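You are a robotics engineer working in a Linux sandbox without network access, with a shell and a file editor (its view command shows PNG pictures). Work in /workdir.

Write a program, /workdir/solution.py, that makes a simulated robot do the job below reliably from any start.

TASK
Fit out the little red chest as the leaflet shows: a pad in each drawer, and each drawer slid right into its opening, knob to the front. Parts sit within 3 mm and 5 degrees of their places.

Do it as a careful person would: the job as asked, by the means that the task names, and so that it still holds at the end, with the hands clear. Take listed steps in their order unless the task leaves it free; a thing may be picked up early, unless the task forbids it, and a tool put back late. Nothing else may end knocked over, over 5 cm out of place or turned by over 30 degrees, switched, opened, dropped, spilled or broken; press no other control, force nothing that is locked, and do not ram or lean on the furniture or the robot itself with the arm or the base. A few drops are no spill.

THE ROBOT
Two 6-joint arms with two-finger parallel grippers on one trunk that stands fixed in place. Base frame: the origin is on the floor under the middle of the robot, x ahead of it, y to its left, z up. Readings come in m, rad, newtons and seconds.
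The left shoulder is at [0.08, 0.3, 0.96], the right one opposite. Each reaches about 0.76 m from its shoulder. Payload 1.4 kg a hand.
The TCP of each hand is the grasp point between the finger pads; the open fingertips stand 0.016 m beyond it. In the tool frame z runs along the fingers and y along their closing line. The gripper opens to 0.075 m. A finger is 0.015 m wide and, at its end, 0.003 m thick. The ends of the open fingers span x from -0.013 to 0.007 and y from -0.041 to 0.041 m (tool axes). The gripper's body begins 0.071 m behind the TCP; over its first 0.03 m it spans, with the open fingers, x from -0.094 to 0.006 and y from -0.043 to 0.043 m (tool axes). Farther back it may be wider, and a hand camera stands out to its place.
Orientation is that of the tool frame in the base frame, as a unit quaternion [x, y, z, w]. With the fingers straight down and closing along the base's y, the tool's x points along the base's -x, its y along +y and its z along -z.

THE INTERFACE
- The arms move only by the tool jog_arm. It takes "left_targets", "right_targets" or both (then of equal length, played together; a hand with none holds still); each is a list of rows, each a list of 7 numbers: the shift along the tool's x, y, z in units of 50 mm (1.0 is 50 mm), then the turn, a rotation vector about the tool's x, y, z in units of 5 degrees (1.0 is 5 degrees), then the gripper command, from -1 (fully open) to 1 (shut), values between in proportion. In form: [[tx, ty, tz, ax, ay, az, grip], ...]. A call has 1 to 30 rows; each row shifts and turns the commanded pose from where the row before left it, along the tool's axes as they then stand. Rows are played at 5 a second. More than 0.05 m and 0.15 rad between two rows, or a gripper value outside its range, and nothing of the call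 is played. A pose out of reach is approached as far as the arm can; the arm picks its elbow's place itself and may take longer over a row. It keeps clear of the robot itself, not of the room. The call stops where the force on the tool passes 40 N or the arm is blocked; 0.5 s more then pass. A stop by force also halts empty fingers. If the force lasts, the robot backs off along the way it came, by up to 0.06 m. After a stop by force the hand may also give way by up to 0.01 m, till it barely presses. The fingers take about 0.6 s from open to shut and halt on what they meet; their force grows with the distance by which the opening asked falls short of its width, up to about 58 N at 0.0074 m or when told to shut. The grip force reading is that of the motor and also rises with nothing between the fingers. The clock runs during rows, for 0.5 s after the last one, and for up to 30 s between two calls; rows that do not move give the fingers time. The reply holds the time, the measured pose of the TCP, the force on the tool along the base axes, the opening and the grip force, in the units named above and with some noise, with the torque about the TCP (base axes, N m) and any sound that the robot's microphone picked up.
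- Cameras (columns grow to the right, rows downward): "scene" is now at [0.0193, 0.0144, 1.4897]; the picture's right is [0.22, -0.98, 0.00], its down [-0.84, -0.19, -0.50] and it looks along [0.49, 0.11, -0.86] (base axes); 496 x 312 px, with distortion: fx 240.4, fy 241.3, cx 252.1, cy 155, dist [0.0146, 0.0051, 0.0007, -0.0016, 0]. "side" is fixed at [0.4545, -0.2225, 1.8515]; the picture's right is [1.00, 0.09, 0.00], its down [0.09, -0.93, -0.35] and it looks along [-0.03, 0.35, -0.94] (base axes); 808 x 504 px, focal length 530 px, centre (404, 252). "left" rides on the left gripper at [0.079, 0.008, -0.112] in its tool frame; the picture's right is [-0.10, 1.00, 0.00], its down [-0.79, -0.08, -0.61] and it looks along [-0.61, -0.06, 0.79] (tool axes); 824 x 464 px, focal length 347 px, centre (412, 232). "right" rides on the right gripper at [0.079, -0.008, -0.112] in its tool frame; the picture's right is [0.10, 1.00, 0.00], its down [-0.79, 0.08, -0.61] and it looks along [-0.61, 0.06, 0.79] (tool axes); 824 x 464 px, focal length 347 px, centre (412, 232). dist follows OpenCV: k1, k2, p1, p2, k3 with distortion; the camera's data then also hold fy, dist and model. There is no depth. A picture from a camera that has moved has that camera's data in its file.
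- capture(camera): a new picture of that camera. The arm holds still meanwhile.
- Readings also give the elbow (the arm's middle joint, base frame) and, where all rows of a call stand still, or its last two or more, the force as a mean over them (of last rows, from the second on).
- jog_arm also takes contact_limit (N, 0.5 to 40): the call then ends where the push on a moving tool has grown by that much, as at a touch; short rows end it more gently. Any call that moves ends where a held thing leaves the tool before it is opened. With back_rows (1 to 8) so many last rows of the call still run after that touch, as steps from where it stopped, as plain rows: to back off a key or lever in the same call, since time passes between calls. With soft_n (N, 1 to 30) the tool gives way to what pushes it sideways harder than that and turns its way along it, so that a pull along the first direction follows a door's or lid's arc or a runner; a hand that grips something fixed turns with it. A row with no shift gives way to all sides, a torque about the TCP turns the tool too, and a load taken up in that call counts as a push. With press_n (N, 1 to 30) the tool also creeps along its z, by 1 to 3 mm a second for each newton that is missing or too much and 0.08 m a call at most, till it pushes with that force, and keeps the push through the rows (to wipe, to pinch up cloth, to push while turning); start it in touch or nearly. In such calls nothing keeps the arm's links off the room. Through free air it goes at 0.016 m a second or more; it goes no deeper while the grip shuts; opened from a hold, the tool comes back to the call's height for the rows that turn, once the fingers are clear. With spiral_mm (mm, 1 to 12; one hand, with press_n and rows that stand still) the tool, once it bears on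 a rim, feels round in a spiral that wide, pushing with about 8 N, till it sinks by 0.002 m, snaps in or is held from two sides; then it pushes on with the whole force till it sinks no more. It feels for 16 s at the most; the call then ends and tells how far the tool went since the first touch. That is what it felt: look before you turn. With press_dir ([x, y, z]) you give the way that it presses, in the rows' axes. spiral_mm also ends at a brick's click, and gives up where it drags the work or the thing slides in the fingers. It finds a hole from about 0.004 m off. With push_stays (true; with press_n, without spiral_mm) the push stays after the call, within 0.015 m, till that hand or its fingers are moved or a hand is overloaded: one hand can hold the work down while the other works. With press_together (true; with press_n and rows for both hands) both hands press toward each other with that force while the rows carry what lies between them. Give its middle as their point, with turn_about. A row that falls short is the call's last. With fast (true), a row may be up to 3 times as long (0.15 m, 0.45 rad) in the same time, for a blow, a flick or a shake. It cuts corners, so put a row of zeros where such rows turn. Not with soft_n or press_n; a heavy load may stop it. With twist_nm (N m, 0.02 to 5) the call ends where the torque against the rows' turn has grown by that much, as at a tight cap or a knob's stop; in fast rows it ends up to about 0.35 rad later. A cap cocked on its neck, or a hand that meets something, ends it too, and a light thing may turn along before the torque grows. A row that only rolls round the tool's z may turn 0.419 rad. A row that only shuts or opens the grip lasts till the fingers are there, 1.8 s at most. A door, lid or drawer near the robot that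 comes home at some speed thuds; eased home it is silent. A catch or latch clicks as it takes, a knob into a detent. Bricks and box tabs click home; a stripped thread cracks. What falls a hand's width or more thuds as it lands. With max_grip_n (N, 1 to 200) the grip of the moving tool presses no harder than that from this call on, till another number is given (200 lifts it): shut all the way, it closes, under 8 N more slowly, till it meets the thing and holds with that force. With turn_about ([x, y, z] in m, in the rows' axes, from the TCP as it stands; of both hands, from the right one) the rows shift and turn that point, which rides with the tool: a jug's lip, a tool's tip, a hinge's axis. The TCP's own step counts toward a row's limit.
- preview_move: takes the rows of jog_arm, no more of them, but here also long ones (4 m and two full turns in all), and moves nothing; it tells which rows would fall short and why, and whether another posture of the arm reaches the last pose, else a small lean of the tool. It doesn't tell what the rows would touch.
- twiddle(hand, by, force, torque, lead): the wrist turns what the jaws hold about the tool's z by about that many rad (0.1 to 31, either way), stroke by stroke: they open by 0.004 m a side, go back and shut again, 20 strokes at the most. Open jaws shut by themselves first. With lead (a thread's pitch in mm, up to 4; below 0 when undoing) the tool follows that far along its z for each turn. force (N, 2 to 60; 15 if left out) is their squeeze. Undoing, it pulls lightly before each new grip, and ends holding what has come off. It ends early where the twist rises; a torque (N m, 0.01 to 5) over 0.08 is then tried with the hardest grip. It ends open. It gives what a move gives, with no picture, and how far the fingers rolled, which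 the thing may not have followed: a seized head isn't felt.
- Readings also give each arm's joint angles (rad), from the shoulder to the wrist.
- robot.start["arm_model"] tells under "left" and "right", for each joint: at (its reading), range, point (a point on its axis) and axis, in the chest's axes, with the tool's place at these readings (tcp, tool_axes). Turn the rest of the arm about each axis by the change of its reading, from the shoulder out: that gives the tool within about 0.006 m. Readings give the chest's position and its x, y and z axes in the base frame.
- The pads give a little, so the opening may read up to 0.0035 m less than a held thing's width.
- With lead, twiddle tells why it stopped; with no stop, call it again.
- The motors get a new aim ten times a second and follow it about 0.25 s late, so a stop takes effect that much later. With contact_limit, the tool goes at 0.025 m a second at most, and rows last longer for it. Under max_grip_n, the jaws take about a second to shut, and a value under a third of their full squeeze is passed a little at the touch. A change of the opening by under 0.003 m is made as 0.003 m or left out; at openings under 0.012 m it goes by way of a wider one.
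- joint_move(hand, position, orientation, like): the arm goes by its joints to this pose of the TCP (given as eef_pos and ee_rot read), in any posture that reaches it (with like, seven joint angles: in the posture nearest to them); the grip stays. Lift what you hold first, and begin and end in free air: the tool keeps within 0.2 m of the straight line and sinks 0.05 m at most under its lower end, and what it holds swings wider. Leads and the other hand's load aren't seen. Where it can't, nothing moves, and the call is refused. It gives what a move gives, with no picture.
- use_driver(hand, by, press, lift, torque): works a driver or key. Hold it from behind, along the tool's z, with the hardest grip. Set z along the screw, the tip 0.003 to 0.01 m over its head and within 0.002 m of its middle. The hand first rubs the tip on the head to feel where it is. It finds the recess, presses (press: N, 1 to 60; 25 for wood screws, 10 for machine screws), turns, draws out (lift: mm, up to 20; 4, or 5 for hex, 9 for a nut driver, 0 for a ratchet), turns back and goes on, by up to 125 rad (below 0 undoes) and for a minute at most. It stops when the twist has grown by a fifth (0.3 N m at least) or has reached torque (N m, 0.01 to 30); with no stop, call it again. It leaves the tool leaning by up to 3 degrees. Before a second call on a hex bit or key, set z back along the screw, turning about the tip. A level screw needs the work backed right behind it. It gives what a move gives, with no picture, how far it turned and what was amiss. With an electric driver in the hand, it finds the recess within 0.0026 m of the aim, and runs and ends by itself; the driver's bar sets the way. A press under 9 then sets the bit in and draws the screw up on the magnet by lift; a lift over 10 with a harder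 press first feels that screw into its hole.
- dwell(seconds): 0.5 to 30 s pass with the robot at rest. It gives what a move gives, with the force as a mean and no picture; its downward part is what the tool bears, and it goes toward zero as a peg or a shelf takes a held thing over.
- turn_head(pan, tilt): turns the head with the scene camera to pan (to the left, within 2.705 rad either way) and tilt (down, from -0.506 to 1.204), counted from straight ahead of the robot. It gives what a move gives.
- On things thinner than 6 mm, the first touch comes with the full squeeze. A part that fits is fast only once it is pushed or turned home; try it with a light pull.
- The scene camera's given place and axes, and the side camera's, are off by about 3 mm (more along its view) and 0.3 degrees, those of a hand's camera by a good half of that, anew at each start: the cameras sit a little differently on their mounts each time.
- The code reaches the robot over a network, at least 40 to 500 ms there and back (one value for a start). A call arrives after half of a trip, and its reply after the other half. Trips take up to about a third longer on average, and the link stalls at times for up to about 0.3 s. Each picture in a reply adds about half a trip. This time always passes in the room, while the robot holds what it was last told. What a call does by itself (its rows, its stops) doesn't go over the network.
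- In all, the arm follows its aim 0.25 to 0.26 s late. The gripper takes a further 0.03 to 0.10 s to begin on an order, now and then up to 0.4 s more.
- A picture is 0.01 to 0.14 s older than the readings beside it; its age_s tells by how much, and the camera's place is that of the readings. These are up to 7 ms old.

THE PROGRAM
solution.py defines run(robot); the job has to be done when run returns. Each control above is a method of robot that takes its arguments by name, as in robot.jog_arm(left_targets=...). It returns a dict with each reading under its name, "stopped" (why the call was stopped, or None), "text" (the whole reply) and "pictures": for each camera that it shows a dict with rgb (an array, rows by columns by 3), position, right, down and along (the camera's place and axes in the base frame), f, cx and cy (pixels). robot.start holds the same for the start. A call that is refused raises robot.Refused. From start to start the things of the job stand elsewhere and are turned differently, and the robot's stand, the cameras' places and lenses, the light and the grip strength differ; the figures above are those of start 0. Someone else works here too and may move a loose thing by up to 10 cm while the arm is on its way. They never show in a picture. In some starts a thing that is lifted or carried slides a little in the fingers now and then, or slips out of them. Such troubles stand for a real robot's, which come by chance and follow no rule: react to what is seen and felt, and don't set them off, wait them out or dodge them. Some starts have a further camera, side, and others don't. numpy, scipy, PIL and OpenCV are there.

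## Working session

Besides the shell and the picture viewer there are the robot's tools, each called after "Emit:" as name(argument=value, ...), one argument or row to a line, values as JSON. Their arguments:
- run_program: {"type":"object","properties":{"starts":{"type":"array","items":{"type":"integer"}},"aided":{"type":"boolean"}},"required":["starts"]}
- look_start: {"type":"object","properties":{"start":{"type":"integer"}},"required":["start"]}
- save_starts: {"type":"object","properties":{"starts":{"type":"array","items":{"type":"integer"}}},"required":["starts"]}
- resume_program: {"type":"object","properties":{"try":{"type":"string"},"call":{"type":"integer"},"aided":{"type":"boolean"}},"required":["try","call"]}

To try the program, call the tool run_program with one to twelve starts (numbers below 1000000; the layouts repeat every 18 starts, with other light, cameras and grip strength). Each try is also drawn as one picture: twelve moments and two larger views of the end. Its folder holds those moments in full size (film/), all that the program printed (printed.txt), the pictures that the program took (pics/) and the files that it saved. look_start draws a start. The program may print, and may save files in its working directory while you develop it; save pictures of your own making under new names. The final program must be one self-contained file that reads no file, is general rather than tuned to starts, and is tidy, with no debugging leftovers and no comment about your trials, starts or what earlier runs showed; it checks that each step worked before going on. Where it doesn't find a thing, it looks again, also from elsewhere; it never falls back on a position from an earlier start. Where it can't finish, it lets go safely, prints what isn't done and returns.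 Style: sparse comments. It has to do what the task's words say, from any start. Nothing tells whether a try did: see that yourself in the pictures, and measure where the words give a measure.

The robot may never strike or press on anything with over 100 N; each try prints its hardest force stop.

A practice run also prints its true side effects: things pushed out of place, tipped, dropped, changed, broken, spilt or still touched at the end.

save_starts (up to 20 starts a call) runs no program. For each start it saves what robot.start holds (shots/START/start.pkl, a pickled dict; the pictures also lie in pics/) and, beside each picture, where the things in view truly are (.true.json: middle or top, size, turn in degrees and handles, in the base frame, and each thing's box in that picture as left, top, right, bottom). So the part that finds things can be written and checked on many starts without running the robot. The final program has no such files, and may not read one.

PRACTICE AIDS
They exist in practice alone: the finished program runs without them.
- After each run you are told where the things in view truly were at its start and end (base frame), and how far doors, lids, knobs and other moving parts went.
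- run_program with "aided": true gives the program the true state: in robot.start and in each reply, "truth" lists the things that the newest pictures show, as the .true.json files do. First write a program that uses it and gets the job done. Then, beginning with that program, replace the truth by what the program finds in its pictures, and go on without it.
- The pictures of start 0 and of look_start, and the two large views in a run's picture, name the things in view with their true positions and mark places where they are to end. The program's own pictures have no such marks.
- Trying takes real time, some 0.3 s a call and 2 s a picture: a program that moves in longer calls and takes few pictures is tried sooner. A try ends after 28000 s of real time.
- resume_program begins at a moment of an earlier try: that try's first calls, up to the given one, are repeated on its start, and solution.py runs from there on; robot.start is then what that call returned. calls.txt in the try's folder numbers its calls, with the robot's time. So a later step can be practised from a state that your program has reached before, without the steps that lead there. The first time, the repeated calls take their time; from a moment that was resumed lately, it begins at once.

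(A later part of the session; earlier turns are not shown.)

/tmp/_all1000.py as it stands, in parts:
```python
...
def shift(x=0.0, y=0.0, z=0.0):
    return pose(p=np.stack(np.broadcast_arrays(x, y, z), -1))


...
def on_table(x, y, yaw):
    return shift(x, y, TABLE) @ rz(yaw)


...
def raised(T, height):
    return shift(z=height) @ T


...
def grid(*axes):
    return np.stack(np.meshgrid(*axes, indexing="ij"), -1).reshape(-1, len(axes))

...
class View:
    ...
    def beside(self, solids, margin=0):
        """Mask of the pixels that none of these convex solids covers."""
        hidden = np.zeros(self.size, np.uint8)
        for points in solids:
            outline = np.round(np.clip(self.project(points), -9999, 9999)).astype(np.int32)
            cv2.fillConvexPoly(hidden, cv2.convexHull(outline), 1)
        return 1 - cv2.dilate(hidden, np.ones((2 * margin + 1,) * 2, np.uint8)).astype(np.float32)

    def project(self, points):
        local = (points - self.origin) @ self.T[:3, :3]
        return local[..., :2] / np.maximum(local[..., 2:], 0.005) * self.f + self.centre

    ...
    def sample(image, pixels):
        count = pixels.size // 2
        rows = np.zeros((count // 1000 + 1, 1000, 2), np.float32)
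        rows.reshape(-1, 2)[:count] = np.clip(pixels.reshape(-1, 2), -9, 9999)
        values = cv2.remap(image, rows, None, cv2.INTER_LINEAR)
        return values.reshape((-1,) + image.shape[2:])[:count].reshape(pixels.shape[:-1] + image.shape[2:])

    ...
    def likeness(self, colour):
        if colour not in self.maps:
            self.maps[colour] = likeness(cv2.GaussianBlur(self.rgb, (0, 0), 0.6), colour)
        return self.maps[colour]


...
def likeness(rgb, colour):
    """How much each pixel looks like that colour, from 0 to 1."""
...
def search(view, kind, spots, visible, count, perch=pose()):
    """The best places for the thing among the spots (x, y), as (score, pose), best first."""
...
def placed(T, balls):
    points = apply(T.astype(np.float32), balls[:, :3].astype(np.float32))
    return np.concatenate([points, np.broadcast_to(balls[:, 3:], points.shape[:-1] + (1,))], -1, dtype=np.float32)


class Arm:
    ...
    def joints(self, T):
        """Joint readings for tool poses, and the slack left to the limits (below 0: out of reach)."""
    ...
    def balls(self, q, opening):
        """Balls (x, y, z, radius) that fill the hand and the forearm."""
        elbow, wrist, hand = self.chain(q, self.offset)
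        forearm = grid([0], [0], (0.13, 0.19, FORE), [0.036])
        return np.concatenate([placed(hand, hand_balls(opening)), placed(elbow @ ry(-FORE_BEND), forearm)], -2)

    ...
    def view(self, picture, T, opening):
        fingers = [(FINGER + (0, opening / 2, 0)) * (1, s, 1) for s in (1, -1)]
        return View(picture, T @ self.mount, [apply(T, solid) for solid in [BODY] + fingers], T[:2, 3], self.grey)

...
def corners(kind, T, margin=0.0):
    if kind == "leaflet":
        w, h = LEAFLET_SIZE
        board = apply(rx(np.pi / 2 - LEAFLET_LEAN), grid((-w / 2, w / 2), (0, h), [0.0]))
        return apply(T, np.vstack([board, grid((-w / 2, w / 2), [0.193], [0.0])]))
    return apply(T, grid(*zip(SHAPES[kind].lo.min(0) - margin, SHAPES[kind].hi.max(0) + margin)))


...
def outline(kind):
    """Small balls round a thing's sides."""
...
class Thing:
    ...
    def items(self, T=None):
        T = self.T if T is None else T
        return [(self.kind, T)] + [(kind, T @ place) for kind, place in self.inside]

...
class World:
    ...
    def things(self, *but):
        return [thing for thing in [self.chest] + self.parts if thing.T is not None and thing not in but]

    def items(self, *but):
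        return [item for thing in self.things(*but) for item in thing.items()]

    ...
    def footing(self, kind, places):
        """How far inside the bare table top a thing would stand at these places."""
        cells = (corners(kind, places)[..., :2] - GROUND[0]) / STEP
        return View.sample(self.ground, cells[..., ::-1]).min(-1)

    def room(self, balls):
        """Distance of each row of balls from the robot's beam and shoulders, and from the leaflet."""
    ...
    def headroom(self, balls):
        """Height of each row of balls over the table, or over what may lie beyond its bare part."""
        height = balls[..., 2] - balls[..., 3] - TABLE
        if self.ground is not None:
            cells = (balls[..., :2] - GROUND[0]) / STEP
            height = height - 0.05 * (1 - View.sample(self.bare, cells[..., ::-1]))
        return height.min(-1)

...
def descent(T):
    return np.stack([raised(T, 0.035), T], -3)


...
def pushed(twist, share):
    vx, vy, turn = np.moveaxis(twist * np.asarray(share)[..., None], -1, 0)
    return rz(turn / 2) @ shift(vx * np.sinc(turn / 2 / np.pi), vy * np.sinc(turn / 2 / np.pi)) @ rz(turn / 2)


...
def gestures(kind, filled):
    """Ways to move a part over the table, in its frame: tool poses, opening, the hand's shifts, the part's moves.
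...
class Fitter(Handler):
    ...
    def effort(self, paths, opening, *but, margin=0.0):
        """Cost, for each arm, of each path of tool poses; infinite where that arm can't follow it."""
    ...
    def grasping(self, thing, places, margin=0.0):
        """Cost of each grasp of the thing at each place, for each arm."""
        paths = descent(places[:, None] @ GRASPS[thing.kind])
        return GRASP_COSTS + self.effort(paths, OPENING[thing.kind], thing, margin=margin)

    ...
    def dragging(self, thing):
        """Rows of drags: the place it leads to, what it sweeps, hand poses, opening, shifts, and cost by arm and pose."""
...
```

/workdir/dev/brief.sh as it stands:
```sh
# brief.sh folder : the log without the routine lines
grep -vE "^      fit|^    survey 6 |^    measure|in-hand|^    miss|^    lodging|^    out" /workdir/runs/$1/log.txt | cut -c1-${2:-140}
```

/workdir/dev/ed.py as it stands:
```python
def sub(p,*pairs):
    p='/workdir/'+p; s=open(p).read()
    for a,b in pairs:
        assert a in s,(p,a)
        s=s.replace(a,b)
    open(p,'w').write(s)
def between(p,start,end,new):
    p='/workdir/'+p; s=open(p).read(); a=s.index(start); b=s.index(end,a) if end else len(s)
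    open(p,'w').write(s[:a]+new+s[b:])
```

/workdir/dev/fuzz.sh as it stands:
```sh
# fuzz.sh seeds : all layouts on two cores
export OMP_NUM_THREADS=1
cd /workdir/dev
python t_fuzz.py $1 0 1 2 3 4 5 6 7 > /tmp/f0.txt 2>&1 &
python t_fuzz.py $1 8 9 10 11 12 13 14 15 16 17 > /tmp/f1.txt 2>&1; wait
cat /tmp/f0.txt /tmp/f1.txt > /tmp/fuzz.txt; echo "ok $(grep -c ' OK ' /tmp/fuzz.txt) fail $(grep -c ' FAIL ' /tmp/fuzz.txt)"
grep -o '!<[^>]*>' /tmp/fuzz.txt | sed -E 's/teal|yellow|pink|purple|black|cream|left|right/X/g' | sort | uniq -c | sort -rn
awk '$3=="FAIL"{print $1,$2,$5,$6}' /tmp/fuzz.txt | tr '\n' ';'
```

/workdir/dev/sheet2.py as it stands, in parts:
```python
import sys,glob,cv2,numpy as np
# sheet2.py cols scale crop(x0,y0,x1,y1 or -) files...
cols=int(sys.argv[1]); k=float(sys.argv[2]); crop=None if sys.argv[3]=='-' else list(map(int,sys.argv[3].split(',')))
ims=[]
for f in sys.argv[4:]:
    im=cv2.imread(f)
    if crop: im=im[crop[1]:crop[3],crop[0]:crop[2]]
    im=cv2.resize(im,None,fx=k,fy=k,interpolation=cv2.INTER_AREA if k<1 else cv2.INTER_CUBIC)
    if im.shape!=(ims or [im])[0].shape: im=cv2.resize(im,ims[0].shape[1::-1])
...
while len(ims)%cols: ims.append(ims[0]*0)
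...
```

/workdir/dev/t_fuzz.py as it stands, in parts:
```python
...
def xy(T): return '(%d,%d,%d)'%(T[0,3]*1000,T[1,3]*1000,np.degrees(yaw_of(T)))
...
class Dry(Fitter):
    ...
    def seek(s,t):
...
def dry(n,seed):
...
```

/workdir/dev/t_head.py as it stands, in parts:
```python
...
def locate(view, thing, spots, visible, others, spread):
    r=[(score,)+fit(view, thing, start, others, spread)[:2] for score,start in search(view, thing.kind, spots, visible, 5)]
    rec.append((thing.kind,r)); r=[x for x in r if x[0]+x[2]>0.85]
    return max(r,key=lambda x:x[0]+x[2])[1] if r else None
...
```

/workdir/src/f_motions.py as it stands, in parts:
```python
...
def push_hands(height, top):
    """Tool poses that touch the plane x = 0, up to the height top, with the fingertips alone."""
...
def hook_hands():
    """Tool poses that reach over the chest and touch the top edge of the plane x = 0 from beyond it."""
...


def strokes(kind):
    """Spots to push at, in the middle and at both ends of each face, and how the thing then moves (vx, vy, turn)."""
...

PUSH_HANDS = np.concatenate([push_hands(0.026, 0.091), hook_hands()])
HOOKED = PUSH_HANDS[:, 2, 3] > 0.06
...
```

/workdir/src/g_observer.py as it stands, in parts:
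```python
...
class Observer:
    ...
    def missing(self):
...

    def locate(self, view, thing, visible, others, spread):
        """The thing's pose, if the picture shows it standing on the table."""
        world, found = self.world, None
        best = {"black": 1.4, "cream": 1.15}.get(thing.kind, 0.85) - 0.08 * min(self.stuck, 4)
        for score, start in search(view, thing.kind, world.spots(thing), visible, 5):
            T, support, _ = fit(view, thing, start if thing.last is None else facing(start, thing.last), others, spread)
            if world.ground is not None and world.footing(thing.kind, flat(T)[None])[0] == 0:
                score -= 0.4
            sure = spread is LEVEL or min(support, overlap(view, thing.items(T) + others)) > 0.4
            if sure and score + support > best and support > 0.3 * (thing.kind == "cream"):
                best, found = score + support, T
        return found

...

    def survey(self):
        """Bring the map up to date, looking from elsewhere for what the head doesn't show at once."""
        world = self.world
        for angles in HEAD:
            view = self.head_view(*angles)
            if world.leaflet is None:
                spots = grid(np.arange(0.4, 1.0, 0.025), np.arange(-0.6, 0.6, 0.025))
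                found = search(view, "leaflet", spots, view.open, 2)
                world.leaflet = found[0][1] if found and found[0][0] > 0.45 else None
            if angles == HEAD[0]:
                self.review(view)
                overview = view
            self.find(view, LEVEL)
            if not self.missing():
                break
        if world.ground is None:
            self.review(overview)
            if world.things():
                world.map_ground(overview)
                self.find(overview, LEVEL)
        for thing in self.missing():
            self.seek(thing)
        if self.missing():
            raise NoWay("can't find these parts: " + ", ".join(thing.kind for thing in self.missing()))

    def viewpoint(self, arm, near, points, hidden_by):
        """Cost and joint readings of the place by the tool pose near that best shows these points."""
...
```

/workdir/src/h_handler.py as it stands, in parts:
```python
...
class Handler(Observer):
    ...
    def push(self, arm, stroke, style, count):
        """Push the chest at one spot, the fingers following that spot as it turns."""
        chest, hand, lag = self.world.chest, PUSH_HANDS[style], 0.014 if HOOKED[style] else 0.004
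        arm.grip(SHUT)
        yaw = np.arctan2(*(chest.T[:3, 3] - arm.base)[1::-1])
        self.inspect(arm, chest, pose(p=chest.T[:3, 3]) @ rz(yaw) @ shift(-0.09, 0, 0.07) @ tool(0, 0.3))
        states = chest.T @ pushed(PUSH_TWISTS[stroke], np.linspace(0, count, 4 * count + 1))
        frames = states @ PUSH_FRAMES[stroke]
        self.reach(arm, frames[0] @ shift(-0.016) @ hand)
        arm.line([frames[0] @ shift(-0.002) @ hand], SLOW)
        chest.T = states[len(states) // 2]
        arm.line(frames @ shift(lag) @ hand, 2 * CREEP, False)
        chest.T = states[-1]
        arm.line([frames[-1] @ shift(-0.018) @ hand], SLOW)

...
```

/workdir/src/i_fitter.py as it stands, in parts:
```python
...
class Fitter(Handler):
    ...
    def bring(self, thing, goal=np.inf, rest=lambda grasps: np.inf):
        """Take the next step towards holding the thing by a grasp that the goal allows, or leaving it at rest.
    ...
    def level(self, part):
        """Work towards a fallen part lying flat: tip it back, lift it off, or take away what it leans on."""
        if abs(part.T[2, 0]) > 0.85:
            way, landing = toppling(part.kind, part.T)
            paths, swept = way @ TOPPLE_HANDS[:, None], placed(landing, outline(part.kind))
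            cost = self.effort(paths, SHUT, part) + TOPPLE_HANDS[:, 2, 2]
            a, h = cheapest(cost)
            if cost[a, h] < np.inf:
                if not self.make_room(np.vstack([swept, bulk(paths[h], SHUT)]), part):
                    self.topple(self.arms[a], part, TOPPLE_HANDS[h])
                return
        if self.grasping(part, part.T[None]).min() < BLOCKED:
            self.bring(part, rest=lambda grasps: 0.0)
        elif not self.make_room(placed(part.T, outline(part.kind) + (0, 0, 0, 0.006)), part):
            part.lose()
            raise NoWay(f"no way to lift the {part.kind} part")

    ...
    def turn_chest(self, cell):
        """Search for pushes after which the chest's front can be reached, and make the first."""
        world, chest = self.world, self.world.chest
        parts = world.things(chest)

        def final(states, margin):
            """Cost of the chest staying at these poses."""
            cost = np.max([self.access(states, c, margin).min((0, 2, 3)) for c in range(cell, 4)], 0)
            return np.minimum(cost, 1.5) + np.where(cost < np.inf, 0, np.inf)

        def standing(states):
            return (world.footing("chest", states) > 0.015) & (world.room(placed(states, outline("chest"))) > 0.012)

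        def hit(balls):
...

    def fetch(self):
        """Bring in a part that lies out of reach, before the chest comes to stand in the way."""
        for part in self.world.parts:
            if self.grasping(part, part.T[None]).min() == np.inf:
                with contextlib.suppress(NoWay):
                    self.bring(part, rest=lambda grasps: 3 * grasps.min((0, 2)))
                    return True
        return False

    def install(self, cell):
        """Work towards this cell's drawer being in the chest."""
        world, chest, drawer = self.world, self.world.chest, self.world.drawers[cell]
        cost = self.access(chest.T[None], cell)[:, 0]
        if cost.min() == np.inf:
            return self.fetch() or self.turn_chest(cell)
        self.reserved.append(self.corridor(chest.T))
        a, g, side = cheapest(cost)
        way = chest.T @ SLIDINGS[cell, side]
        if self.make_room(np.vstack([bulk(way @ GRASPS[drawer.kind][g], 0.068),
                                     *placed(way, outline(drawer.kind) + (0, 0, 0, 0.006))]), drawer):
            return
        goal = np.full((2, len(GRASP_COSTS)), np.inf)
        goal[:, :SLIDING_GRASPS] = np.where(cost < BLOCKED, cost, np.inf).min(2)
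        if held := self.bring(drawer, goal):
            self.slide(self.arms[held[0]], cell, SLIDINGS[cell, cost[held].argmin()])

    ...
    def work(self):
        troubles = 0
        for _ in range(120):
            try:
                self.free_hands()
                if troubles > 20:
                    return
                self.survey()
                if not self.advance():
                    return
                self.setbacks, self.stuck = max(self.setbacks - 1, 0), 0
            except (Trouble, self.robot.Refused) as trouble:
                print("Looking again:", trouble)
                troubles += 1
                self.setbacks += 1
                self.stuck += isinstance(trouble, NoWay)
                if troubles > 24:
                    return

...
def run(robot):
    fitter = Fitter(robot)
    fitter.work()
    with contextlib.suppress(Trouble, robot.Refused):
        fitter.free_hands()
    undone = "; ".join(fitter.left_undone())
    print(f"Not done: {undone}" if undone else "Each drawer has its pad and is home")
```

Emit:
resume_program(
  try="025_start113",
  call=156,
  aided=true,
)

```text
start 113: the program ran to its end; ended at 1969 s after 701 calls; force stops 0; side effects: none; picture: runs/026_start113/film.png
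truly, at the start (base frame, m): drawer chest case middle [0.436, 0.078, 0.785], turned 71.0 degrees; card drawer middle [0.257, -0.256, 0.755], turned -39.0 degrees; brooch pad middle [0.629, -0.04, 0.751], turned -109.0 degrees; card drawer middle [0.586, 0.133, 0.755], turned -110.0 degrees; brooch pad middle [0.501, -0.309, 0.751], turned -133.0 degrees; card drawer middle [0.307, -0.105, 0.755], turned -169.0 degrees; ring pad middle [0.712, 0.014, 0.751], turned -154.0 degrees; card drawer middle [0.655, 0.213, 0.755], turned -152.0 degrees; ring pad middle [0.521, -0.146, 0.751], turned -79.0 degrees; movement cover middle [0.166, -0.378, 0.756], turned -45.0 degrees; parts rest middle [0.184, -0.396, 0.747], turned -45.0 degrees; wing knob middle [0.216, -0.428, 0.759], turned -135.0 degrees
truly, at the end (base frame, m): drawer chest case middle [0.398, 0.032, 0.785], turned 12.0 degrees; card drawer middle [0.37, 0.017, 0.775], turned 12.0 degrees; brooch pad middle [0.429, 0.035, 0.774], turned 11.0 degrees; card drawer middle [0.43, 0.028, 0.775], turned 11.0 degrees; brooch pad middle [0.369, 0.024, 0.774], turned 12.0 degrees; card drawer middle [0.37, 0.016, 0.81], turned 11.0 degrees; ring pad middle [0.429, 0.036, 0.809], turned 13.0 degrees; card drawer middle [0.43, 0.029, 0.81], turned 13.0 degrees; ring pad middle [0.369, 0.024, 0.809], turned -169.0 degrees; long divider middle [0.117, -0.456, 0.761], turned -45.0 degrees; short divider middle [0.085, -0.488, 0.761], turned -45.0 degrees; short divider middle [0.053, -0.52, 0.761], turned -45.0 degrees; divider rack middle [0.085, -0.488, 0.748], turned -135.0 degrees; wing knob middle [0.216, -0.428, 0.759], turned -135.0 degrees; movement cover middle [0.166, -0.378, 0.756], turned -45.0 degrees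; parts rest middle [0.184, -0.396, 0.747], turned -45.0 degrees
truly, parts that move: glue warmer heat switch turns from -7 (shut) to 7 (open) degrees: -7 at the start, -7 to -7 on the way, -7 at the end
Looking again: can't find these parts: yellow
Looking again: no way to lift the yellow part
Looking again: can't find these parts: yellow
Looking again: can't find these parts: yellow
Looking again: can't find these parts: yellow
Looking again: the yellow part isn't where it was
Looking again: the purple drawer's pad isn't seated
Each drawer has its pad and is home
```

```bash
cd /workdir/dev; bash brief.sh 026_start113 160 | grep -v "survey [0-9] " | head -70; ls ../runs/026_start113 | grep "^v.*yellow" | head -30 | tr '\n' ' '
```

```text
cwd /workdir/runs/026_start113 [[0.403, 0.019, 0.785]]
   4 seek yellow last (750,-492,-50)
    survey 31 chest None > (401,20,20) | chest(403,19,20 z45)
    survey 31 teal None > (265,-245,-38) | drawer(268,-243,-38 z15) brooch(268,-243,-38 z14)
    survey 31 pink None > (305,-114,-169) | drawer(308,-112,-169 z15)
    survey 31 purple None > (657,207,-153) | drawer(659,206,-152 z15)
    survey 31 black None > (628,-82,94) | brooch(629,-83,-86 z11)
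    survey 31 cream None > (608,123,48) | ring(606,121,-131 z11)
    survey 31 cream None > (522,-146,101) | ring(521,-146,-79 z11)
  42 seek yellow last (750,-492,-50)
    survey 45 yellow None > (824,-507,33) | 
  45 level yellow 823.6 -507.4 775.8 / 29.0 15.5 32.4
   !! level no way to lift the yellow part
  56 seek yellow last (824,-507,33)
    survey 59 yellow None > (750,215,-39) | 
  59 find_front 
    contrast 0.1098758 24 20
  79 seek yellow last (750,215,-39)
    survey 119 yellow (750,215,-39) > None | drawer(659,206,-152 z15)
 130 seek yellow last (750,215,-39)
 175 seek yellow last (750,215,-39)
    survey 218 yellow None > (413,-168,-96) | 
 218 pick right yellow (413,-168,-96) g0
 0.13] (413,-168,-96) > (406,-129,-98) | drawer(405,-139,-95 z32 t60)
   !! pick the yellow part isn't where it was
 226 level yellow 405.8 -128.6 757.9 / 48.2 45.4 -88.3
 226 topple right yellow 405.8 -128.6 757.9 / 48.2 45.4 -88.3
    survey 236 yellow None > (404,-112,-95) | drawer(407,-111,-95 z15)
 236 pick right yellow (404,-112,-95) g3
 245 put right (350,-320,-132)
 258 pick right teal (265,-245,-38) g5
 267 put right (478,-260,-25)
 280 pick right teal (479,-260,-25) g0
 289 slide right cell 0 side 1 (401,20,20)
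 309 poke right cell 0 style 0
 328 pick right black (628,-82,94) g10
 343 fill right yellow (349,-320,-131)
 361 pick right cream (522,-146,101) g8
 372 put right (560,-182,134)
 382 pick right yellow (353,-324,-131) g0
 391 slide right cell 1 side 1 (398,25,16)
 415 poke right cell 1 style 0
 433 pick right cream (558,-181,134) g8
 446 fill right pink (305,-114,-169)
 461 pick right pink (310,-122,-169) g7
 471 put right (475,-234,-169)
 482 pick right pink (475,-233,-169) g0
 492 slide right cell 2 side 0 (397,26,15)
 515 poke right cell 2 style 0
 533 pick left purple (657,207,-153) g1
 556 put left (585,271,-51)
 568 pick left cream (608,123,48) g10
 585 fill left purple (589,269,-51)
   !! fill the purple drawer's pad isn't seated
 599 tamp left purple
 614 pick left purple (585,266,-52) g0
 624 put left (305,-186,-150)
    survey 644 purple (306,-189,-150) > (299,-189,-151) | ring(304,-188,-150 z14) drawer(305,-188,-150 z15)
 644 pick right purple (299,-189,-151) g0
 654 slide right cell 3 side 1 (395,34,12)
 678 poke right cell 3 style 0
end calls 698 clock 1968.6 real 1466
v0006_yellow.jpg v0008_yellow.jpg v0012_yellow.jpg v0022_yellow.jpg v0027_yellow.jpg v0031_yellow.jpg v0045_yellow.jpg v0059_yellow.jpg v0087_yellow.jpg v0094_yellow.jpg v0098_yellow.jpg v0109_yellow.jpg v0115_yellow.jpg v0119_yellow.jpg v0132_yellow.jpg v0137_yellow.jpg v0141_yellow.jpg v0151_yellow.jpg v0158_yellow.jpg v0164_yellow.jpg v0178_yellow.jpg v0184_yellow.jpg v0188_yellow.jpg v0198_yellow.jpg v0210_yellow.jpg v0221_yellow.jpg v0239_yellow.jpg v0245_yellow.jpg v0249_yellow.jpg v0346_yellow.jpg 
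```

```bash
cd /workdir/dev; R=../runs/026_start113; python sheet2.py 2 0.9 - $R/v0045_yellow.jpg $R/v0059_yellow.jpg $R/v0210_yellow.jpg $R/v0221_yellow.jpg; cat /tmp/fz.out
```

```text
ok 106 fail 2
     39 !<dropped>
     24 !<no way to push the chest round>
     20 !<the parts block each other>
     18 !<missed>
      1 !<out of the X arm's reach>
15 s5 29 !21;17 s5 25 !21;
```

View /workdir/dev/a.png

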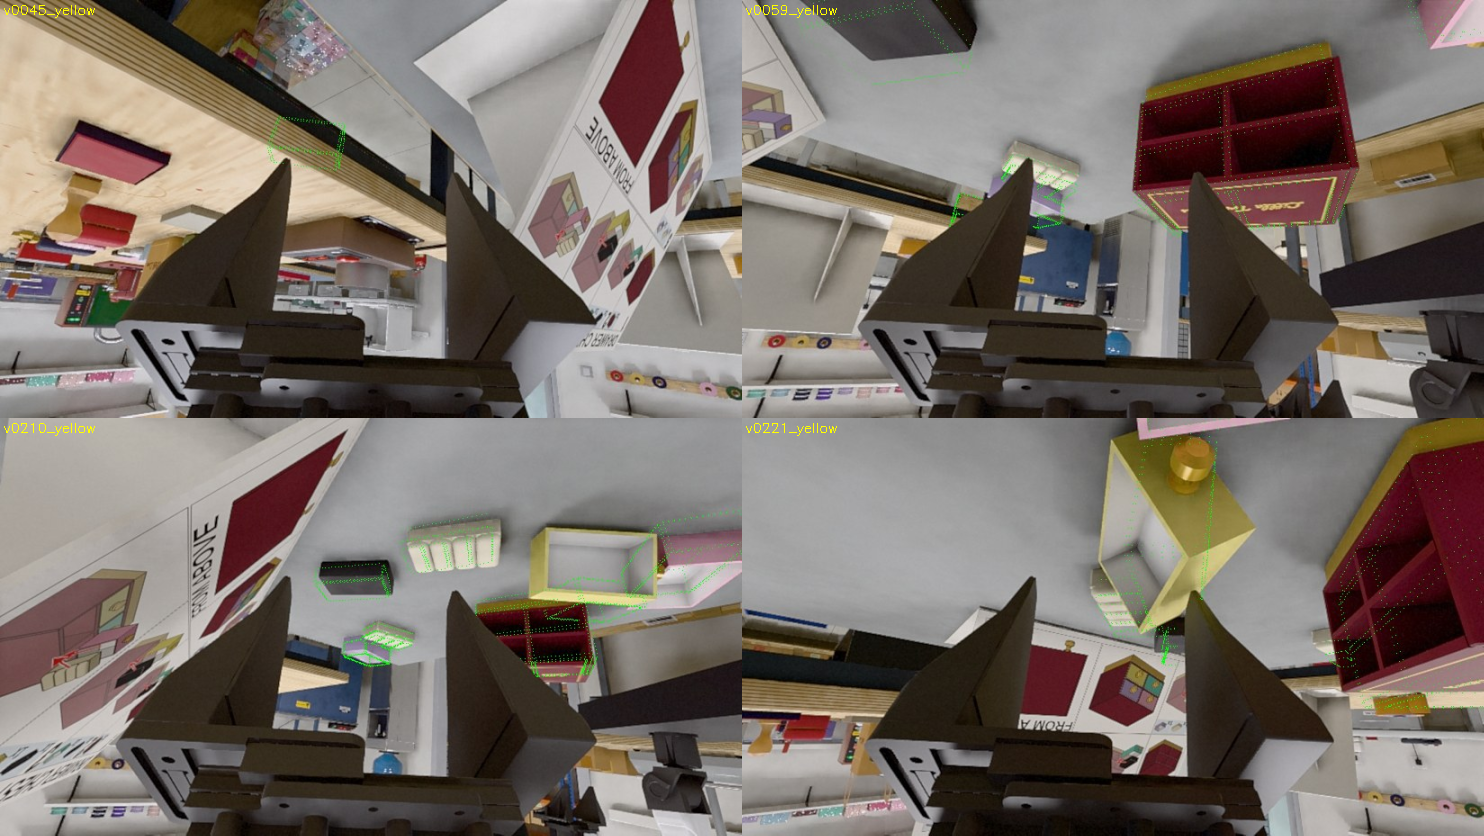

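```bash
cd /workdir/dev; cat > /tmp/e5.py <<'EOF'
import sys; sys.path.insert(0,'/workdir/dev')
from ed import *
sub('src/g_observer.py',("""        world, found = self.world, None
""","""        world, spots, found = self.world, self.world.spots(thing), None
        if spread is ROUGH:
            spots = spots[np.linalg.norm(spots - view.origin[:2], axis=1) < 0.3]
"""),
("search(view, thing.kind, world.spots(thing), visible, 5)","search(view, thing.kind, spots, visible, 5)"),
("""            self.seek(thing)
        if self.missing():
""","""            self.seek(thing)
            if thing in self.missing() and world.ground is not None:
                thing.last = self.glimpse(overview, thing)
        if self.missing():
"""),
("""    def survey(self):""","""    def glimpse(self, view, thing):
        \"\"\"The place on the bare table where the picture shows the most of the thing's colour.\"\"\"
        known = view.beside([corners(*item, 0.008) for item in self.world.items()])
        shown = cv2.blur(view.likeness(PROBES[thing.kind][0][0]) * view.open * known, (15, 15))
        spots = GROUND[self.world.ground.ravel() > 0.025]
        shown = view.sample(shown, view.project(np.c_[spots, np.full(len(spots), TABLE + 0.02)]))
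        return on_table(*spots[shown.argmax()], 0.0)

    def survey(self):"""))
EOF
python /tmp/e5.py; grep FAIL /tmp/fuzz.txt | cut -c1-700; grep "no way to push" /tmp/fuzz.txt | grep -v FAIL | cut -c1-900; export OMP_NUM_THREADS=1; (python t_fuzz.py 5 15 & python t_fuzz.py 5 17;python t_fuzz.py 2 6 15; wait) | cut -c1-1200
```

```text
15 s5 FAIL 54s 29 !21 r:pick black(577,-225,-94) fill [dropped (442,-291,-104)] !<dropped> l:pick black(554,208,-78) put(388,-3,-76) r:pick black(387,1,-76) fill [chest jolted (462,7,-172)] !<the parts block each other> !<the parts block each other> !<the parts block each other> !<the parts block each other> !<the parts block each other> !<the parts block each other> !<the parts block each other> !<the parts block each other> !<the parts block each other> !<the parts block each other> !<the parts block each other> !<the parts block each other> !<the parts block each other> !<the parts block each other> !<the parts block each other> !<the parts block each other> !<the parts block each other> 
17 s5 FAIL 4s 25 !21 [chest jolted (327,-262,-86)] r:pick black(566,-550,-95) fill r:TUG cream(676,-18,-91)>(582,-54,-91) !<no way to push the chest round> !<no way to push the chest round> !<no way to push the chest round> !<no way to push the chest round> !<no way to push the chest round> !<no way to push the chest round> !<no way to push the chest round> !<no way to push the chest round> !<no way to push the chest round> !<no way to push the chest round> !<no way to push the chest round> !<no way to push the chest round> !<no way to push the chest round> !<no way to push the chest round> !<no way to push the chest round> !<no way to push the chest round> !<no way to push the chest round> 
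6 s11 OK 20s 38 !3 [chest jolted (581,53,168)] r:pick black(551,-288,-61) fill !<no way to push the chest round> l:PUSH3Hx1 (572,13,168) !<no way to push the chest round> r:pick cream(565,-181,-99) put(552,-255,-99) !<no way to push the chest round> r:PUSH11x1 (573,49,-170) l:pick black(521,190,-75) put(409,88,-83) r:pick teal(393,-240,72) put(343,-187,-169) l:pick teal(345,-184,-164) slide l:poke l:pick black(407,86,-84) fill l:pick yellow(402,188,-86) slide l:poke r:pick cream(552,-261,-99) fill l:pick pink(448,-65,-102) slide l:poke l:pick cream(677,292,-112) put(595,299,-95) l:pick cream(597,294,-95) fill l:pick purple(346,287,-108) put(351,269,-147) l:pick purple(349,270,-146) slide l:poke
17 s5 FAIL 5s 25 !21 [chest jolted (327,-262,-86)] r:pick black(566,-550,-95) fill r:TUG cream(676,-18,-91)>(582,-54,-91) !<no way to push the chest round> !<no way to push the chest round> !<no way to push the chest round> !<no way to push the chest round> !<no way to push the chest round> !<no way to push the chest round> !<no way to push the chest round> !<no way to push the chest round> !<no way to push the chest round> !<no way to push the chest round> !<no way to push the chest round> !<no way to push the chest round> !<no way to push the chest round> !<no way to push the chest round> !<no way to push the chest round> !<no way to push the chest round> !<no way to push the chest round> !<no way to push the chest round> !<no way to push the chest round> !<no way to push the chest round> !<no way to push the chest round>
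15 s5 OK 19s 38 !2 r:pick black(577,-225,-94) fill [dropped (442,-291,-104)] !<dropped> r:DRAG teal(448,-235,-100)>(349,-217,-100) r:pick black(442,-291,-104) fill [dropped (368,-293,-124)] !<dropped> [chest jolted (497,2,-156)] r:pick black(368,-293,-124) fill [slip] r:pick teal(362,-223,-115) put(342,-251,-161) l:pick teal(347,-255,-161) slide l:poke l:pick black(554,208,-78) fill l:pick yellow(345,125,-124) put(308,23,169) l:pick yellow(309,27,170) slide l:poke r:pick cream(500,-146,-98) fill r:pick pink(356,-118,-109) put(350,-114,-162) l:pick pink(352,-112,-161) slide l:poke l:pick cream(547,302,-67) fill l:pick purple(385,265,177) [slip] slide l:poke
6 s2 OK 27s 45 !3 r:pick black(551,-288,-61) fill l:pick black(521,190,-75) [slip] put(353,69,-130) r:PUSH11x1 (535,111,-173) r:pick teal(390,-240,72) put(341,-182,173) l:pick teal(339,-182,173) slide !<missed> put(525,261,-140) l:pick teal(521,261,-140) slide l:poke l:pick black(356,70,-131) fill l:pick yellow(402,189,-87) slide l:poke r:pick cream(565,-181,-99) fill l:pick pink(449,-62,-99) slide !<missed> put(525,279,-59) l:pick pink(526,277,-60) slide l:poke l:pick cream(677,292,-112) put(373,166,-68) l:pick cream(368,162,-70) fill [dropped (368,347,-107)] !<dropped> l:DRAG purple(348,285,-107)>(382,218,-107) l:pick cream(368,347,-107) fill l:pick purple(372,218,-112) put(343,197,175) [slip] l:pick purple(344,190,173) slide l:poke
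15 s2 OK 21s 35 !1 r:pick black(577,-225,-94) fill [dropped (423,-287,-103)] !<dropped> r:DRAG teal(450,-234,-98)>(549,-250,-98) r:pick black(423,-287,-103) fill l:pick black(554,208,-78) put(414,-6,-164) r:pick teal(556,-253,-88) put(383,-258,-138) l:pick teal(381,-251,-135) slide l:poke l:pick black(416,-11,-164) fill l:pick purple(385,264,176) put(347,295,-13) l:pick yellow(345,129,-126) put(349,63,174) l:pick yellow(346,62,174) slide l:poke r:pick cream(500,-146,-98) fill r:pick pink(355,-118,-107) put(382,-113,-141) l:pick pink(387,-113,-142) slide l:poke l:pick cream(547,302,-67) fill l:pick purple(350,294,-12) slide l:poke
```

```bash
cd /workdir/dev; cat > t_x.py <<'EOF'
from t_fuzz import *
import t_fuzz
f=dry(17,5); w=f.world; f.stuck=0; c=w.chest
print([(t.kind,xy(t.T)) for t in w.things()], xy(w.leaflet))
moves = pushed(PUSH_TWISTS, 1.0)
hands = np.stack([PUSH_FRAMES @ shift(-0.016), moves @ PUSH_FRAMES], 1)[:, None] @ PUSH_HANDS[:, None]
e=PUSH_COSTS + f.effort(c.T @ hands, SHUT, *w.things(), margin=0.004)
after=c.T@moves
for i in range(12): print(i,xy(after[i]),e[:,i].min(1),w.footing('chest',after[i:i+1]),w.room(placed(after[i],outline('chest'))))
im=(w.ground>0)*120+(w.ground>0.015)*100; im=cv2.resize(im.astype(np.uint8)[::-1,::-1],None,fx=6,fy=6,interpolation=0); im=cv2.cvtColor(im,8)
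for t in w.things():
    p=corners(t.kind,t.T)[:,:2]; u=np.c_[(0.795-p[:,1]),(0.895-p[:,0])]*600; cv2.polylines(im,[cv2.convexHull(u.astype(np.int32))],1,(0,0,255))
cv2.imwrite('a.png',im)
EOF
python t_x.py | cut -c1-300
```

```text
17 s5 FAIL 5s 25 !21 [chest jolted (327,-262,-86)] r:pick black(566,-550,-95) fill r:TUG cream(676,-18,-91)>(582,-54,-91) !<no way to push the chest round> !<no way to push the chest round> !<no way to push the chest round> !<no way to push the chest round> !<no way to push the chest round> !<no way
[('chest', '(327,-262,-86)'), ('teal', '(411,-564,-86)'), ('yellow', '(373,-136,-90)'), ('pink', '(363,-412,-71)'), ('purple', '(392,33,-110)'), ('black', '(536,-172,-73)'), ('cream', '(578,-53,-78)'), ('cream', '(559,-362,-60)')] (690,-327,-92)
0 (330,-302,-86) [0.06 0.04] [0.01] 0.04
1 (324,-297,-102) [0.17 0.03] [0.01] 0.04
2 (334,-296,-70) [0.14 0.17] [0.] 0.04
3 (367,-259,-86) [inf inf] [0.06] 0.04
4 (359,-265,-107) [inf inf] [0.04] 0.04
5 (358,-254,-65) [inf inf] [0.03] 0.04
6 (325,-222,-86) [inf  0.] [0.01] 0.04
7 (330,-226,-102) [ inf 0.09] [0.01] 0.04
8 (320,-227,-70) [ inf 0.04] [0.] 0.04
9 (287,-264,-86) [ inf 0.13] [0.] 0.04
10 (296,-258,-107) [ inf 0.21] [0.] 0.04
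11 (296,-269,-65) [ inf 0.03] [0.] 0.04
```

View /workdir/dev/a.png

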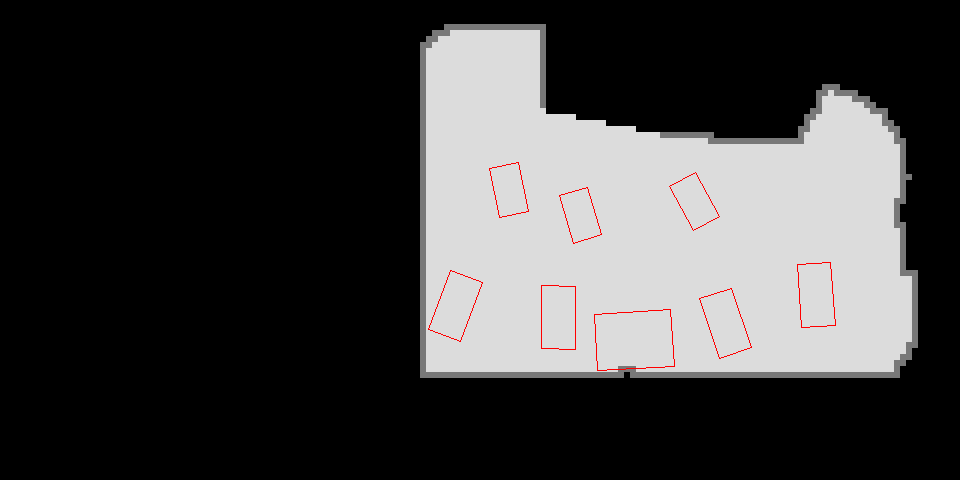

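```bash
cd /workdir/dev; sed -n 22,80p ../src/b_shapes.py
```

```text
    def __init__(self, half, height, boxes):
        self.half, self.height, self.boxes = np.array(half), height, boxes
        self.colour = np.array([COLOURS[b[0]] for b in boxes])
        limits = np.array([b[1:] for b in boxes]).reshape(-1, 3, 2) / 1000
        self.lo, self.hi = limits.min(2), limits.max(2)
        points, along = [], []
        for box, lo, hi in zip(boxes, self.lo, self.hi):
            for axis in np.flatnonzero(hi - lo > 0.0135):
                spans = list(zip(lo, hi))
                spans[axis] = np.linspace(lo[axis] + 0.003, hi[axis] - 0.003,
                                          int((hi - lo)[axis] / 0.004))
                points.append(grid(*spans))
                along.append(np.tile(np.eye(3)[axis], (len(points[-1]), 1)))
        edges = np.hstack([np.vstack(points), np.vstack(along)])
        edges = edges[np.unique(np.round(edges / 0.001), axis=0, return_index=True)[1]]
        self.edge, self.edge_along = edges[:, :3], edges[:, 3:]


def chest_shape():
    boxes = [("gold", -60.5, 60.5, -44, 44, 0, 16), ("red", -63.5, 63.5, 43, 47, 16, 91)]
    boxes += [("red", x - 2, x + 2, -47, 47, 16, 91) for x in (-61.5, 0, 61.5)]
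    boxes += [("red", -63.5, 63.5, -47, 47, z, z + 4) for z in (16, 51.5, 87)]
    for s in (-1, 1):
        boxes += [("gold", s * 53.8, s * 55.2, -39.2, 39.2, 90, 91.1),
                  ("gold", -55.2, 55.2, s * 37.8, s * 39.2, 90, 91.1)]
    return Shape((0.0635, 0.047), 0.091, boxes)


def drawer_shape(colour):
    boxes = [("lining", -25, 25, -42, 42, 1, 3), (colour, -28, 28, -45, 45, 0, 1),
             ("gold", -5.5, 5.5, -60, -54, 9.5, 20.5), ("gold", -3, 3, -54, -45, 12, 18)]
    for s in (-1, 1):
        boxes += [(colour, s * 25.1, s * 28, -45, 45, 0, 30),
                  (colour, -28, 28, s * 42.1, s * 45, 0, 30),
                  ("lining", s * 25, s * 25.1, -42, 42, 3, 29.9),
                  ("lining", -25, 25, s * 42, s * 42.1, 3, 29.9)]
    return Shape((0.028, 0.045), 0.030, boxes)


def pad_shape(colour, width=None):
    if colour == "black":
        boxes = [("black", 24.2, -39.4, 39.4, 1.6, 20.2), ("black", 22.6, -41, 41, 1.6, 20.2),
                 ("bevel", 22.6, -39.4, 39.4, 1.6, 21.8)]
    else:
        boxes = [("cream", 24.5, -40.5, 40.5, 0, 13), ("cream", 23.5, -41.5, 41.5, 0, 13)]
        boxes += [("cream", 23, y - 8.9, y + 8.9, 13, 20.5) for y in (-31.1, -10.4, 10.4, 31.1)]
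    squeeze = 500 * width / boxes[0][1] if width else 1.0
    return Shape((0.0245, 0.0415), 0.022, [(name, -x * squeeze, x * squeeze, *rest) for name, x, *rest in boxes])


class Shapes(dict):
    """Shapes by kind. The pads are foam: (colour, width) is one that is squeezed to that width."""

    def __missing__(self, kind):
        return self.setdefault(kind, pad_shape(*kind))


SHAPES = Shapes(chest=chest_shape(), **{c: drawer_shape(c) for c in DRAWERS}, **{c: pad_shape(c) for c in PADS})
```

```bash
cd /workdir/dev; cat > /tmp/e6.py <<'EOF'
import sys; sys.path.insert(0,'/workdir/dev')
from ed import *
between('src/f_motions.py','PUSH_HANDS = np','TOPPLE_HANDS','''def chest_pushes():
    """Tool poses and costs by stroke and style. The open front is pushed at its plinth; hooks take a face's middle."""
    hands = np.concatenate([push_hands(0.026, 0.091), hook_hands()])
    hooked, (face, end) = hands[:, 2, 3] > 0.06, grid(range(4), range(3)).T[..., None]
    plinth = (face == 1) & ~hooked
    return raised(hands, -0.014 * plinth), hooked, np.where(hooked, np.where(end, np.inf, 0.2), 0.5 * plinth)


PUSH_HANDS, HOOKED, PUSH_COSTS = chest_pushes()
PUSH_FRAMES, PUSH_TWISTS = strokes("chest")
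''')
sub('src/h_handler.py',("PUSH_HANDS[style], 0.014","PUSH_HANDS[stroke, style], 0.014"))
sub('src/i_fitter.py',("@ PUSH_HANDS[:, None]","@ PUSH_HANDS[:, :, None]"))
EOF
python /tmp/e6.py; export OMP_NUM_THREADS=1; (python t_fuzz.py 5 17 & python t_fuzz.py 11 6; wait) | cut -c1-900; nohup bash fuzz.sh 13,15,17,19,21,23 > /tmp/fz.out 2>&1 &
```

```text
17 s5 FAIL 4s 25 !21 [chest jolted (327,-262,-86)] r:pick black(566,-550,-95) fill r:TUG cream(676,-18,-91)>(582,-54,-91) !<no way to push the chest round> !<no way to push the chest round> !<no way to push the chest round> !<no way to push the chest round> !<no way to push the chest round> !<no way to push the chest round> !<no way to push the chest round> !<no way to push the chest round> !<no way to push the chest round> !<no way to push the chest round> !<no way to push the chest round> !<no way to push the chest round> !<no way to push the chest round> !<no way to push the chest round> !<no way to push the chest round> !<no way to push the chest round> !<no way to push the chest round> !<no way to push the chest round> !<no way to push the chest round> !<no way to push the chest round> !<no way to push the chest round>
6 s11 OK 17s 31 !0 [chest jolted (581,53,168)] r:pick black(551,-288,-61) fill l:PUSH5x2 (590,-8,-151) l:pick black(521,190,-75) put(373,66,-121) r:pick teal(393,-240,72) put(346,-218,-175) l:pick teal(342,-217,-174) slide l:poke l:pick black(370,61,-121) fill l:pick yellow(401,189,-88) slide l:poke r:pick cream(565,-181,-99) fill l:pick pink(448,-61,-103) slide l:poke l:pick cream(677,292,-112) put(602,292,-112) l:pick cream(600,295,-113) fill l:pick purple(349,283,-107) put(377,270,-32) l:pick purple(375,265,-32) slide l:poke
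```

```bash
cd /workdir/dev; sed -i 's/@ PUSH_HANDS\[:, None\]/@ PUSH_HANDS[:, :, None]/' t_x.py; cat >> t_x.py <<'EOF'
P=(c.T@hands)[3]
for arm in f.arms:
    q,sl=arm.joints(P); b=arm.balls(q,SHUT).reshape(len(P),-1,4)
    ok=sl.min(1)>0.06
    print(arm.name,ok.sum(),np.sort(w.room(b)[ok])[::-1][:8]*1000,w.headroom(b)[ok][np.argsort(-w.room(b)[ok])][:8]*1000)
EOF
python t_x.py | cut -c1-200 | tail -12
```

```text
2 (334,-296,-70) [0.14 0.17] [0.] 0.04
3 (367,-259,-86) [inf inf] [0.06] 0.04
4 (359,-265,-107) [inf inf] [0.04] 0.04
5 (358,-254,-65) [inf inf] [0.03] 0.04
6 (325,-222,-86) [inf  0.] [0.01] 0.04
7 (330,-226,-102) [ inf 0.09] [0.01] 0.04
8 (320,-227,-70) [ inf 0.04] [0.] 0.04
9 (287,-264,-86) [ inf 0.13] [0.] 0.04
10 (296,-258,-107) [ inf 0.21] [0.] 0.04
11 (296,-269,-65) [ inf 0.03] [0.] 0.04
left 4 [-38. -38. -38. -38.] [-28.64 -26.45 -24.75 -47.4 ]
right 3 [-38. -38. -38.] [-48.31 -47.4  -47.4 ]
```

```bash
cd /workdir/dev; cat > /tmp/e7.py <<'EOF'
import sys; sys.path.insert(0,'/workdir/dev')
from ed import *
sub('src/i_fitter.py',("""        parts = world.things(chest)

""","""        parts, verge = world.things(chest), np.clip(world.footing("chest", chest.T[None])[0] / 2, 0.001, 0.015)

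"""),('(world.footing("chest", states) > 0.015)','(world.footing("chest", states) > verge)'))
EOF
python /tmp/e7.py; export OMP_NUM_THREADS=1; python t_fuzz.py 5 17 | cut -c1-900; sleep 500
```

```text
17 s5 OK 48s 43 !1 [chest jolted (327,-262,-86)] r:pick black(566,-550,-95) fill r:TUG cream(676,-18,-91)>(582,-54,-91) r:pick yellow(373,-136,-90) put(452,-284,0) r:PUSH7x2 (341,-191,-116) r:PUSH7x1 (362,-160,-131) l:PUSH4x1 (384,-192,-160) r:pick teal(411,-564,-86) put(529,22,-91) l:pick teal(531,21,-92) slide l:poke r:DRAG black(536,-172,-73)>(544,-190,-55) r:pick black(543,-187,-58) fill r:pick yellow(452,-285,0) put(512,21,-85) l:pick yellow(513,21,-84) slide [slip] l:poke r:pick cream(559,-362,-60) fill [slip] r:pick pink(363,-411,-73) put(529,25,-64) l:pick pink(529,27,-62) slide l:poke r:pick cream(578,-53,-78) fill [dropped (354,-31,-99)] !<dropped> l:pick cream(354,-31,-99) fill l:pick purple(394,33,-111) slide l:poke
```

```bash
sleep 560; cat /tmp/fz.out; wc -l /tmp/f?.txt
```

```text
   32 /tmp/f0.txt
   38 /tmp/f1.txt
   70 total
```

```bash
sleep 570; cat /tmp/fz.out; wc -l /tmp/f?.txt
```

```text
   48 /tmp/f0.txt
   57 /tmp/f1.txt
  105 total
```

```bash
sleep 70; cat /tmp/fz.out; echo; awk '$6!="!0" && $6!="!1" && $6!="!2" || $5>58 {print $1,$2,$3,$4,$5,$6}' /tmp/fuzz.txt | tr '\n' ';'; grep FAIL /tmp/fuzz.txt | sed -E 's/(!<[^>]*> )\1+/\1.. /g' | cut -c1-1300
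```

```text
ok 107 fail 1
     33 !<missed>
     27 !<dropped>
     23 !<no way to get a pad into the X drawer>
5 s21 53 !21;
5 s21 FAIL 51s 53 !21;6 s23 OK 23s 45 !3;8 s17 OK 30s 49 !3;10 s23 OK 32s 51 !3;5 s21 FAIL 51s 53 !21 [teal jolted (307,-312,-32)] r:pick black(501,-313,-132) fill l:DRAG purple(659,204,-152)>(621,237,-152) l:DRAG black(631,-43,-108)>(630,-82,-73) l:pick yellow(595,130,-107) put(415,-73,-101) l:PUSH1x2 (474,127,39) l:PUSH1x1 (507,147,23) l:PUSH10x1 (514,113,0) l:pick yellow(418,-73,-100) put(349,25,-42) r:pick teal(309,-311,-31) slide r:poke r:pick black(639,-83,-84) fill r:PUSH4x1 (518,143,-19) r:pick yellow(350,29,-42) slide r:poke r:pick cream(525,-150,-78) fill l:pick pink(307,-112,-165) put(382,-71,-118) r:pick pink(384,-69,-119) slide r:poke !<no way to get a pad into the purple drawer> .. !<no way to get a pad into the purple drawer>
```

```bash
cd /workdir/dev; cat > t_x.py <<'EOF'
from t_fuzz import *
def turn(self,cell):
    w=self.world; p=[t for t in w.parts if t.T[0,3]>0.7][0]; print([(t.kind,xy(t.T)) for t in w.things()],[a.offset for a in self.arms])
    for st in range(5):
        self.stuck=st; d=self.dragging(p); print(st,self.grasping(p,p.T[None]).min(),len(d),[(xy(x[0]),round(x[-1].min(),1)) for x in d[:6]])
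    self.stuck=0
    for hands,opening,shifts,moves in gestures(p.kind,False)[:1]:
        for arm in self.arms:
            P=descent(p.T@hands); q,sl=arm.joints(P); sl=sl.min(1); i=np.argsort(-sl)[:5]; b=arm.balls(q[i],opening).reshape(5,-1,4); print(arm.name,sl[i],w.room(b)*1000,w.headroom(b)*1000)
    raise SystemExit
Dry.turn_chest=turn
dry(5,21)
EOF
python t_x.py
```

```text
[('chest', '(438,76,70)'), ('teal', '(309,-311,-31)'), ('yellow', '(418,-73,-100)'), ('pink', '(308,-114,-166)'), ('purple', '(625,232,-144)'), ('black', '(639,-83,-84)'), ('cream', '(525,-150,-78)'), ('cream', '(714,11,-153)')] [array([ 0.  , -0.  ,  0.  , -0.02, -0.  ,  0.02, -0.  ,  0.  , -0.  ]), array([-0.  , -0.  ,  0.  , -0.  ,  0.02, -0.01, -0.  , -0.  ,  0.  ])]
0 inf 7 [('(727,-13,-153)', np.float64(1.0)), ('(723,-12,-163)', np.float64(1.5)), ('(727,-10,-143)', np.float64(1.3)), ('(739,23,-153)', np.float64(1.2)), ('(733,17,-170)', np.float64(1.1)), ('(752,17,171)', np.float64(1.5))]
1 inf 36 [('(687,-2,-153)', np.float64(1.6)), ('(694,-11,-153)', np.float64(1.5)), ('(681,-26,-153)', np.float64(4.0)), ('(665,-45,-153)', np.float64(6.9)), ('(724,39,-153)', np.float64(1.5)), ('(730,58,-153)', np.float64(4.0))]
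2 inf 37 [('(687,-2,-153)', np.float64(1.6)), ('(694,-11,-153)', np.float64(1.5)), ('(681,-26,-153)', np.float64(4.0)), ('(665,-45,-153)', np.float64(6.9)), ('(705,-17,-153)', np.float64(1.4)), ('(724,39,-153)', np.float64(1.5))]
3 inf 38 [('(687,-2,-153)', np.float64(1.6)), ('(694,-11,-153)', np.float64(1.5)), ('(681,-26,-153)', np.float64(4.0)), ('(665,-45,-153)', np.float64(6.9)), ('(705,-17,-153)', np.float64(1.4)), ('(724,39,-153)', np.float64(1.5))]
4 inf 39 [('(687,-2,-153)', np.float64(1.6)), ('(694,-11,-153)', np.float64(1.5)), ('(681,-26,-153)', np.float64(4.0)), ('(665,-45,-153)', np.float64(6.9)), ('(705,-17,-153)', np.float64(1.4)), ('(698,-36,-153)', np.float64(6.6))]
left [ 0.04 -0.05 -0.05 -0.05 -0.05] [40. 40. 40. 40. 40.] [10.6   7.71 10.6   9.61  7.69]
right [-0.05 -0.05 -0.05 -0.05 -0.05] [40. 40. 40. 40. 40.] [4.36 6.66 8.71 0.21 1.42]
```

```bash
cd /workdir/dev; cat > /tmp/e8.py <<'EOF'
import sys; sys.path.insert(0,'/workdir/dev')
from ed import *
between('src/i_fitter.py','    def fetch(self','    def install(','''    def fetch(self):
        """Bring in a part that lies out of reach, before the chest comes to stand in the way."""
        before = self.stuck
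        for part in self.world.parts:
            if self.grasping(part, part.T[None]).min() == np.inf:
                for stuck in (before, 3):
                    self.stuck = stuck
                    with contextlib.suppress(NoWay):
                        self.bring(part, rest=lambda grasps: 3 * grasps.min((0, 2)))
                        return True
                self.stuck = before
        return False

''')
sub('src/i_fitter.py',("except (Trouble, self.robot.Refused) as trouble:","except (Trouble, ValueError, self.robot.Refused) as trouble:"),
("contextlib.suppress(Trouble, robot.Refused)","contextlib.suppress(Trouble, ValueError, robot.Refused)"))
EOF
python /tmp/e8.py; export OMP_NUM_THREADS=1; python t_fuzz.py 21 5 | cut -c1-600
```

```text
5 s21 OK 29s 40 !0 [teal jolted (307,-312,-32)] r:pick black(501,-313,-132) fill l:DRAG purple(659,204,-152)>(621,237,-152) l:DRAG black(631,-43,-108)>(630,-82,-73) l:pick yellow(595,130,-107) put(415,-73,-101) l:TUG cream(714,11,-153)>(616,96,-153) l:PUSH1x2 (472,123,38) l:DRAG cream(616,95,-155)>(628,73,-145) l:PUSH10x2 (488,58,-11) r:pick yellow(418,-73,-100) put(422,-217,-136) r:pick teal(309,-311,-31) slide r:poke r:pick black(639,-83,-84) fill r:pick cream(525,-150,-78) put(476,-355,-86) r:pick yellow(421,-210,-137) slide r:poke r:pick cream(477,-358,-86) fill l:pick pink(309,-113,-166) 
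```

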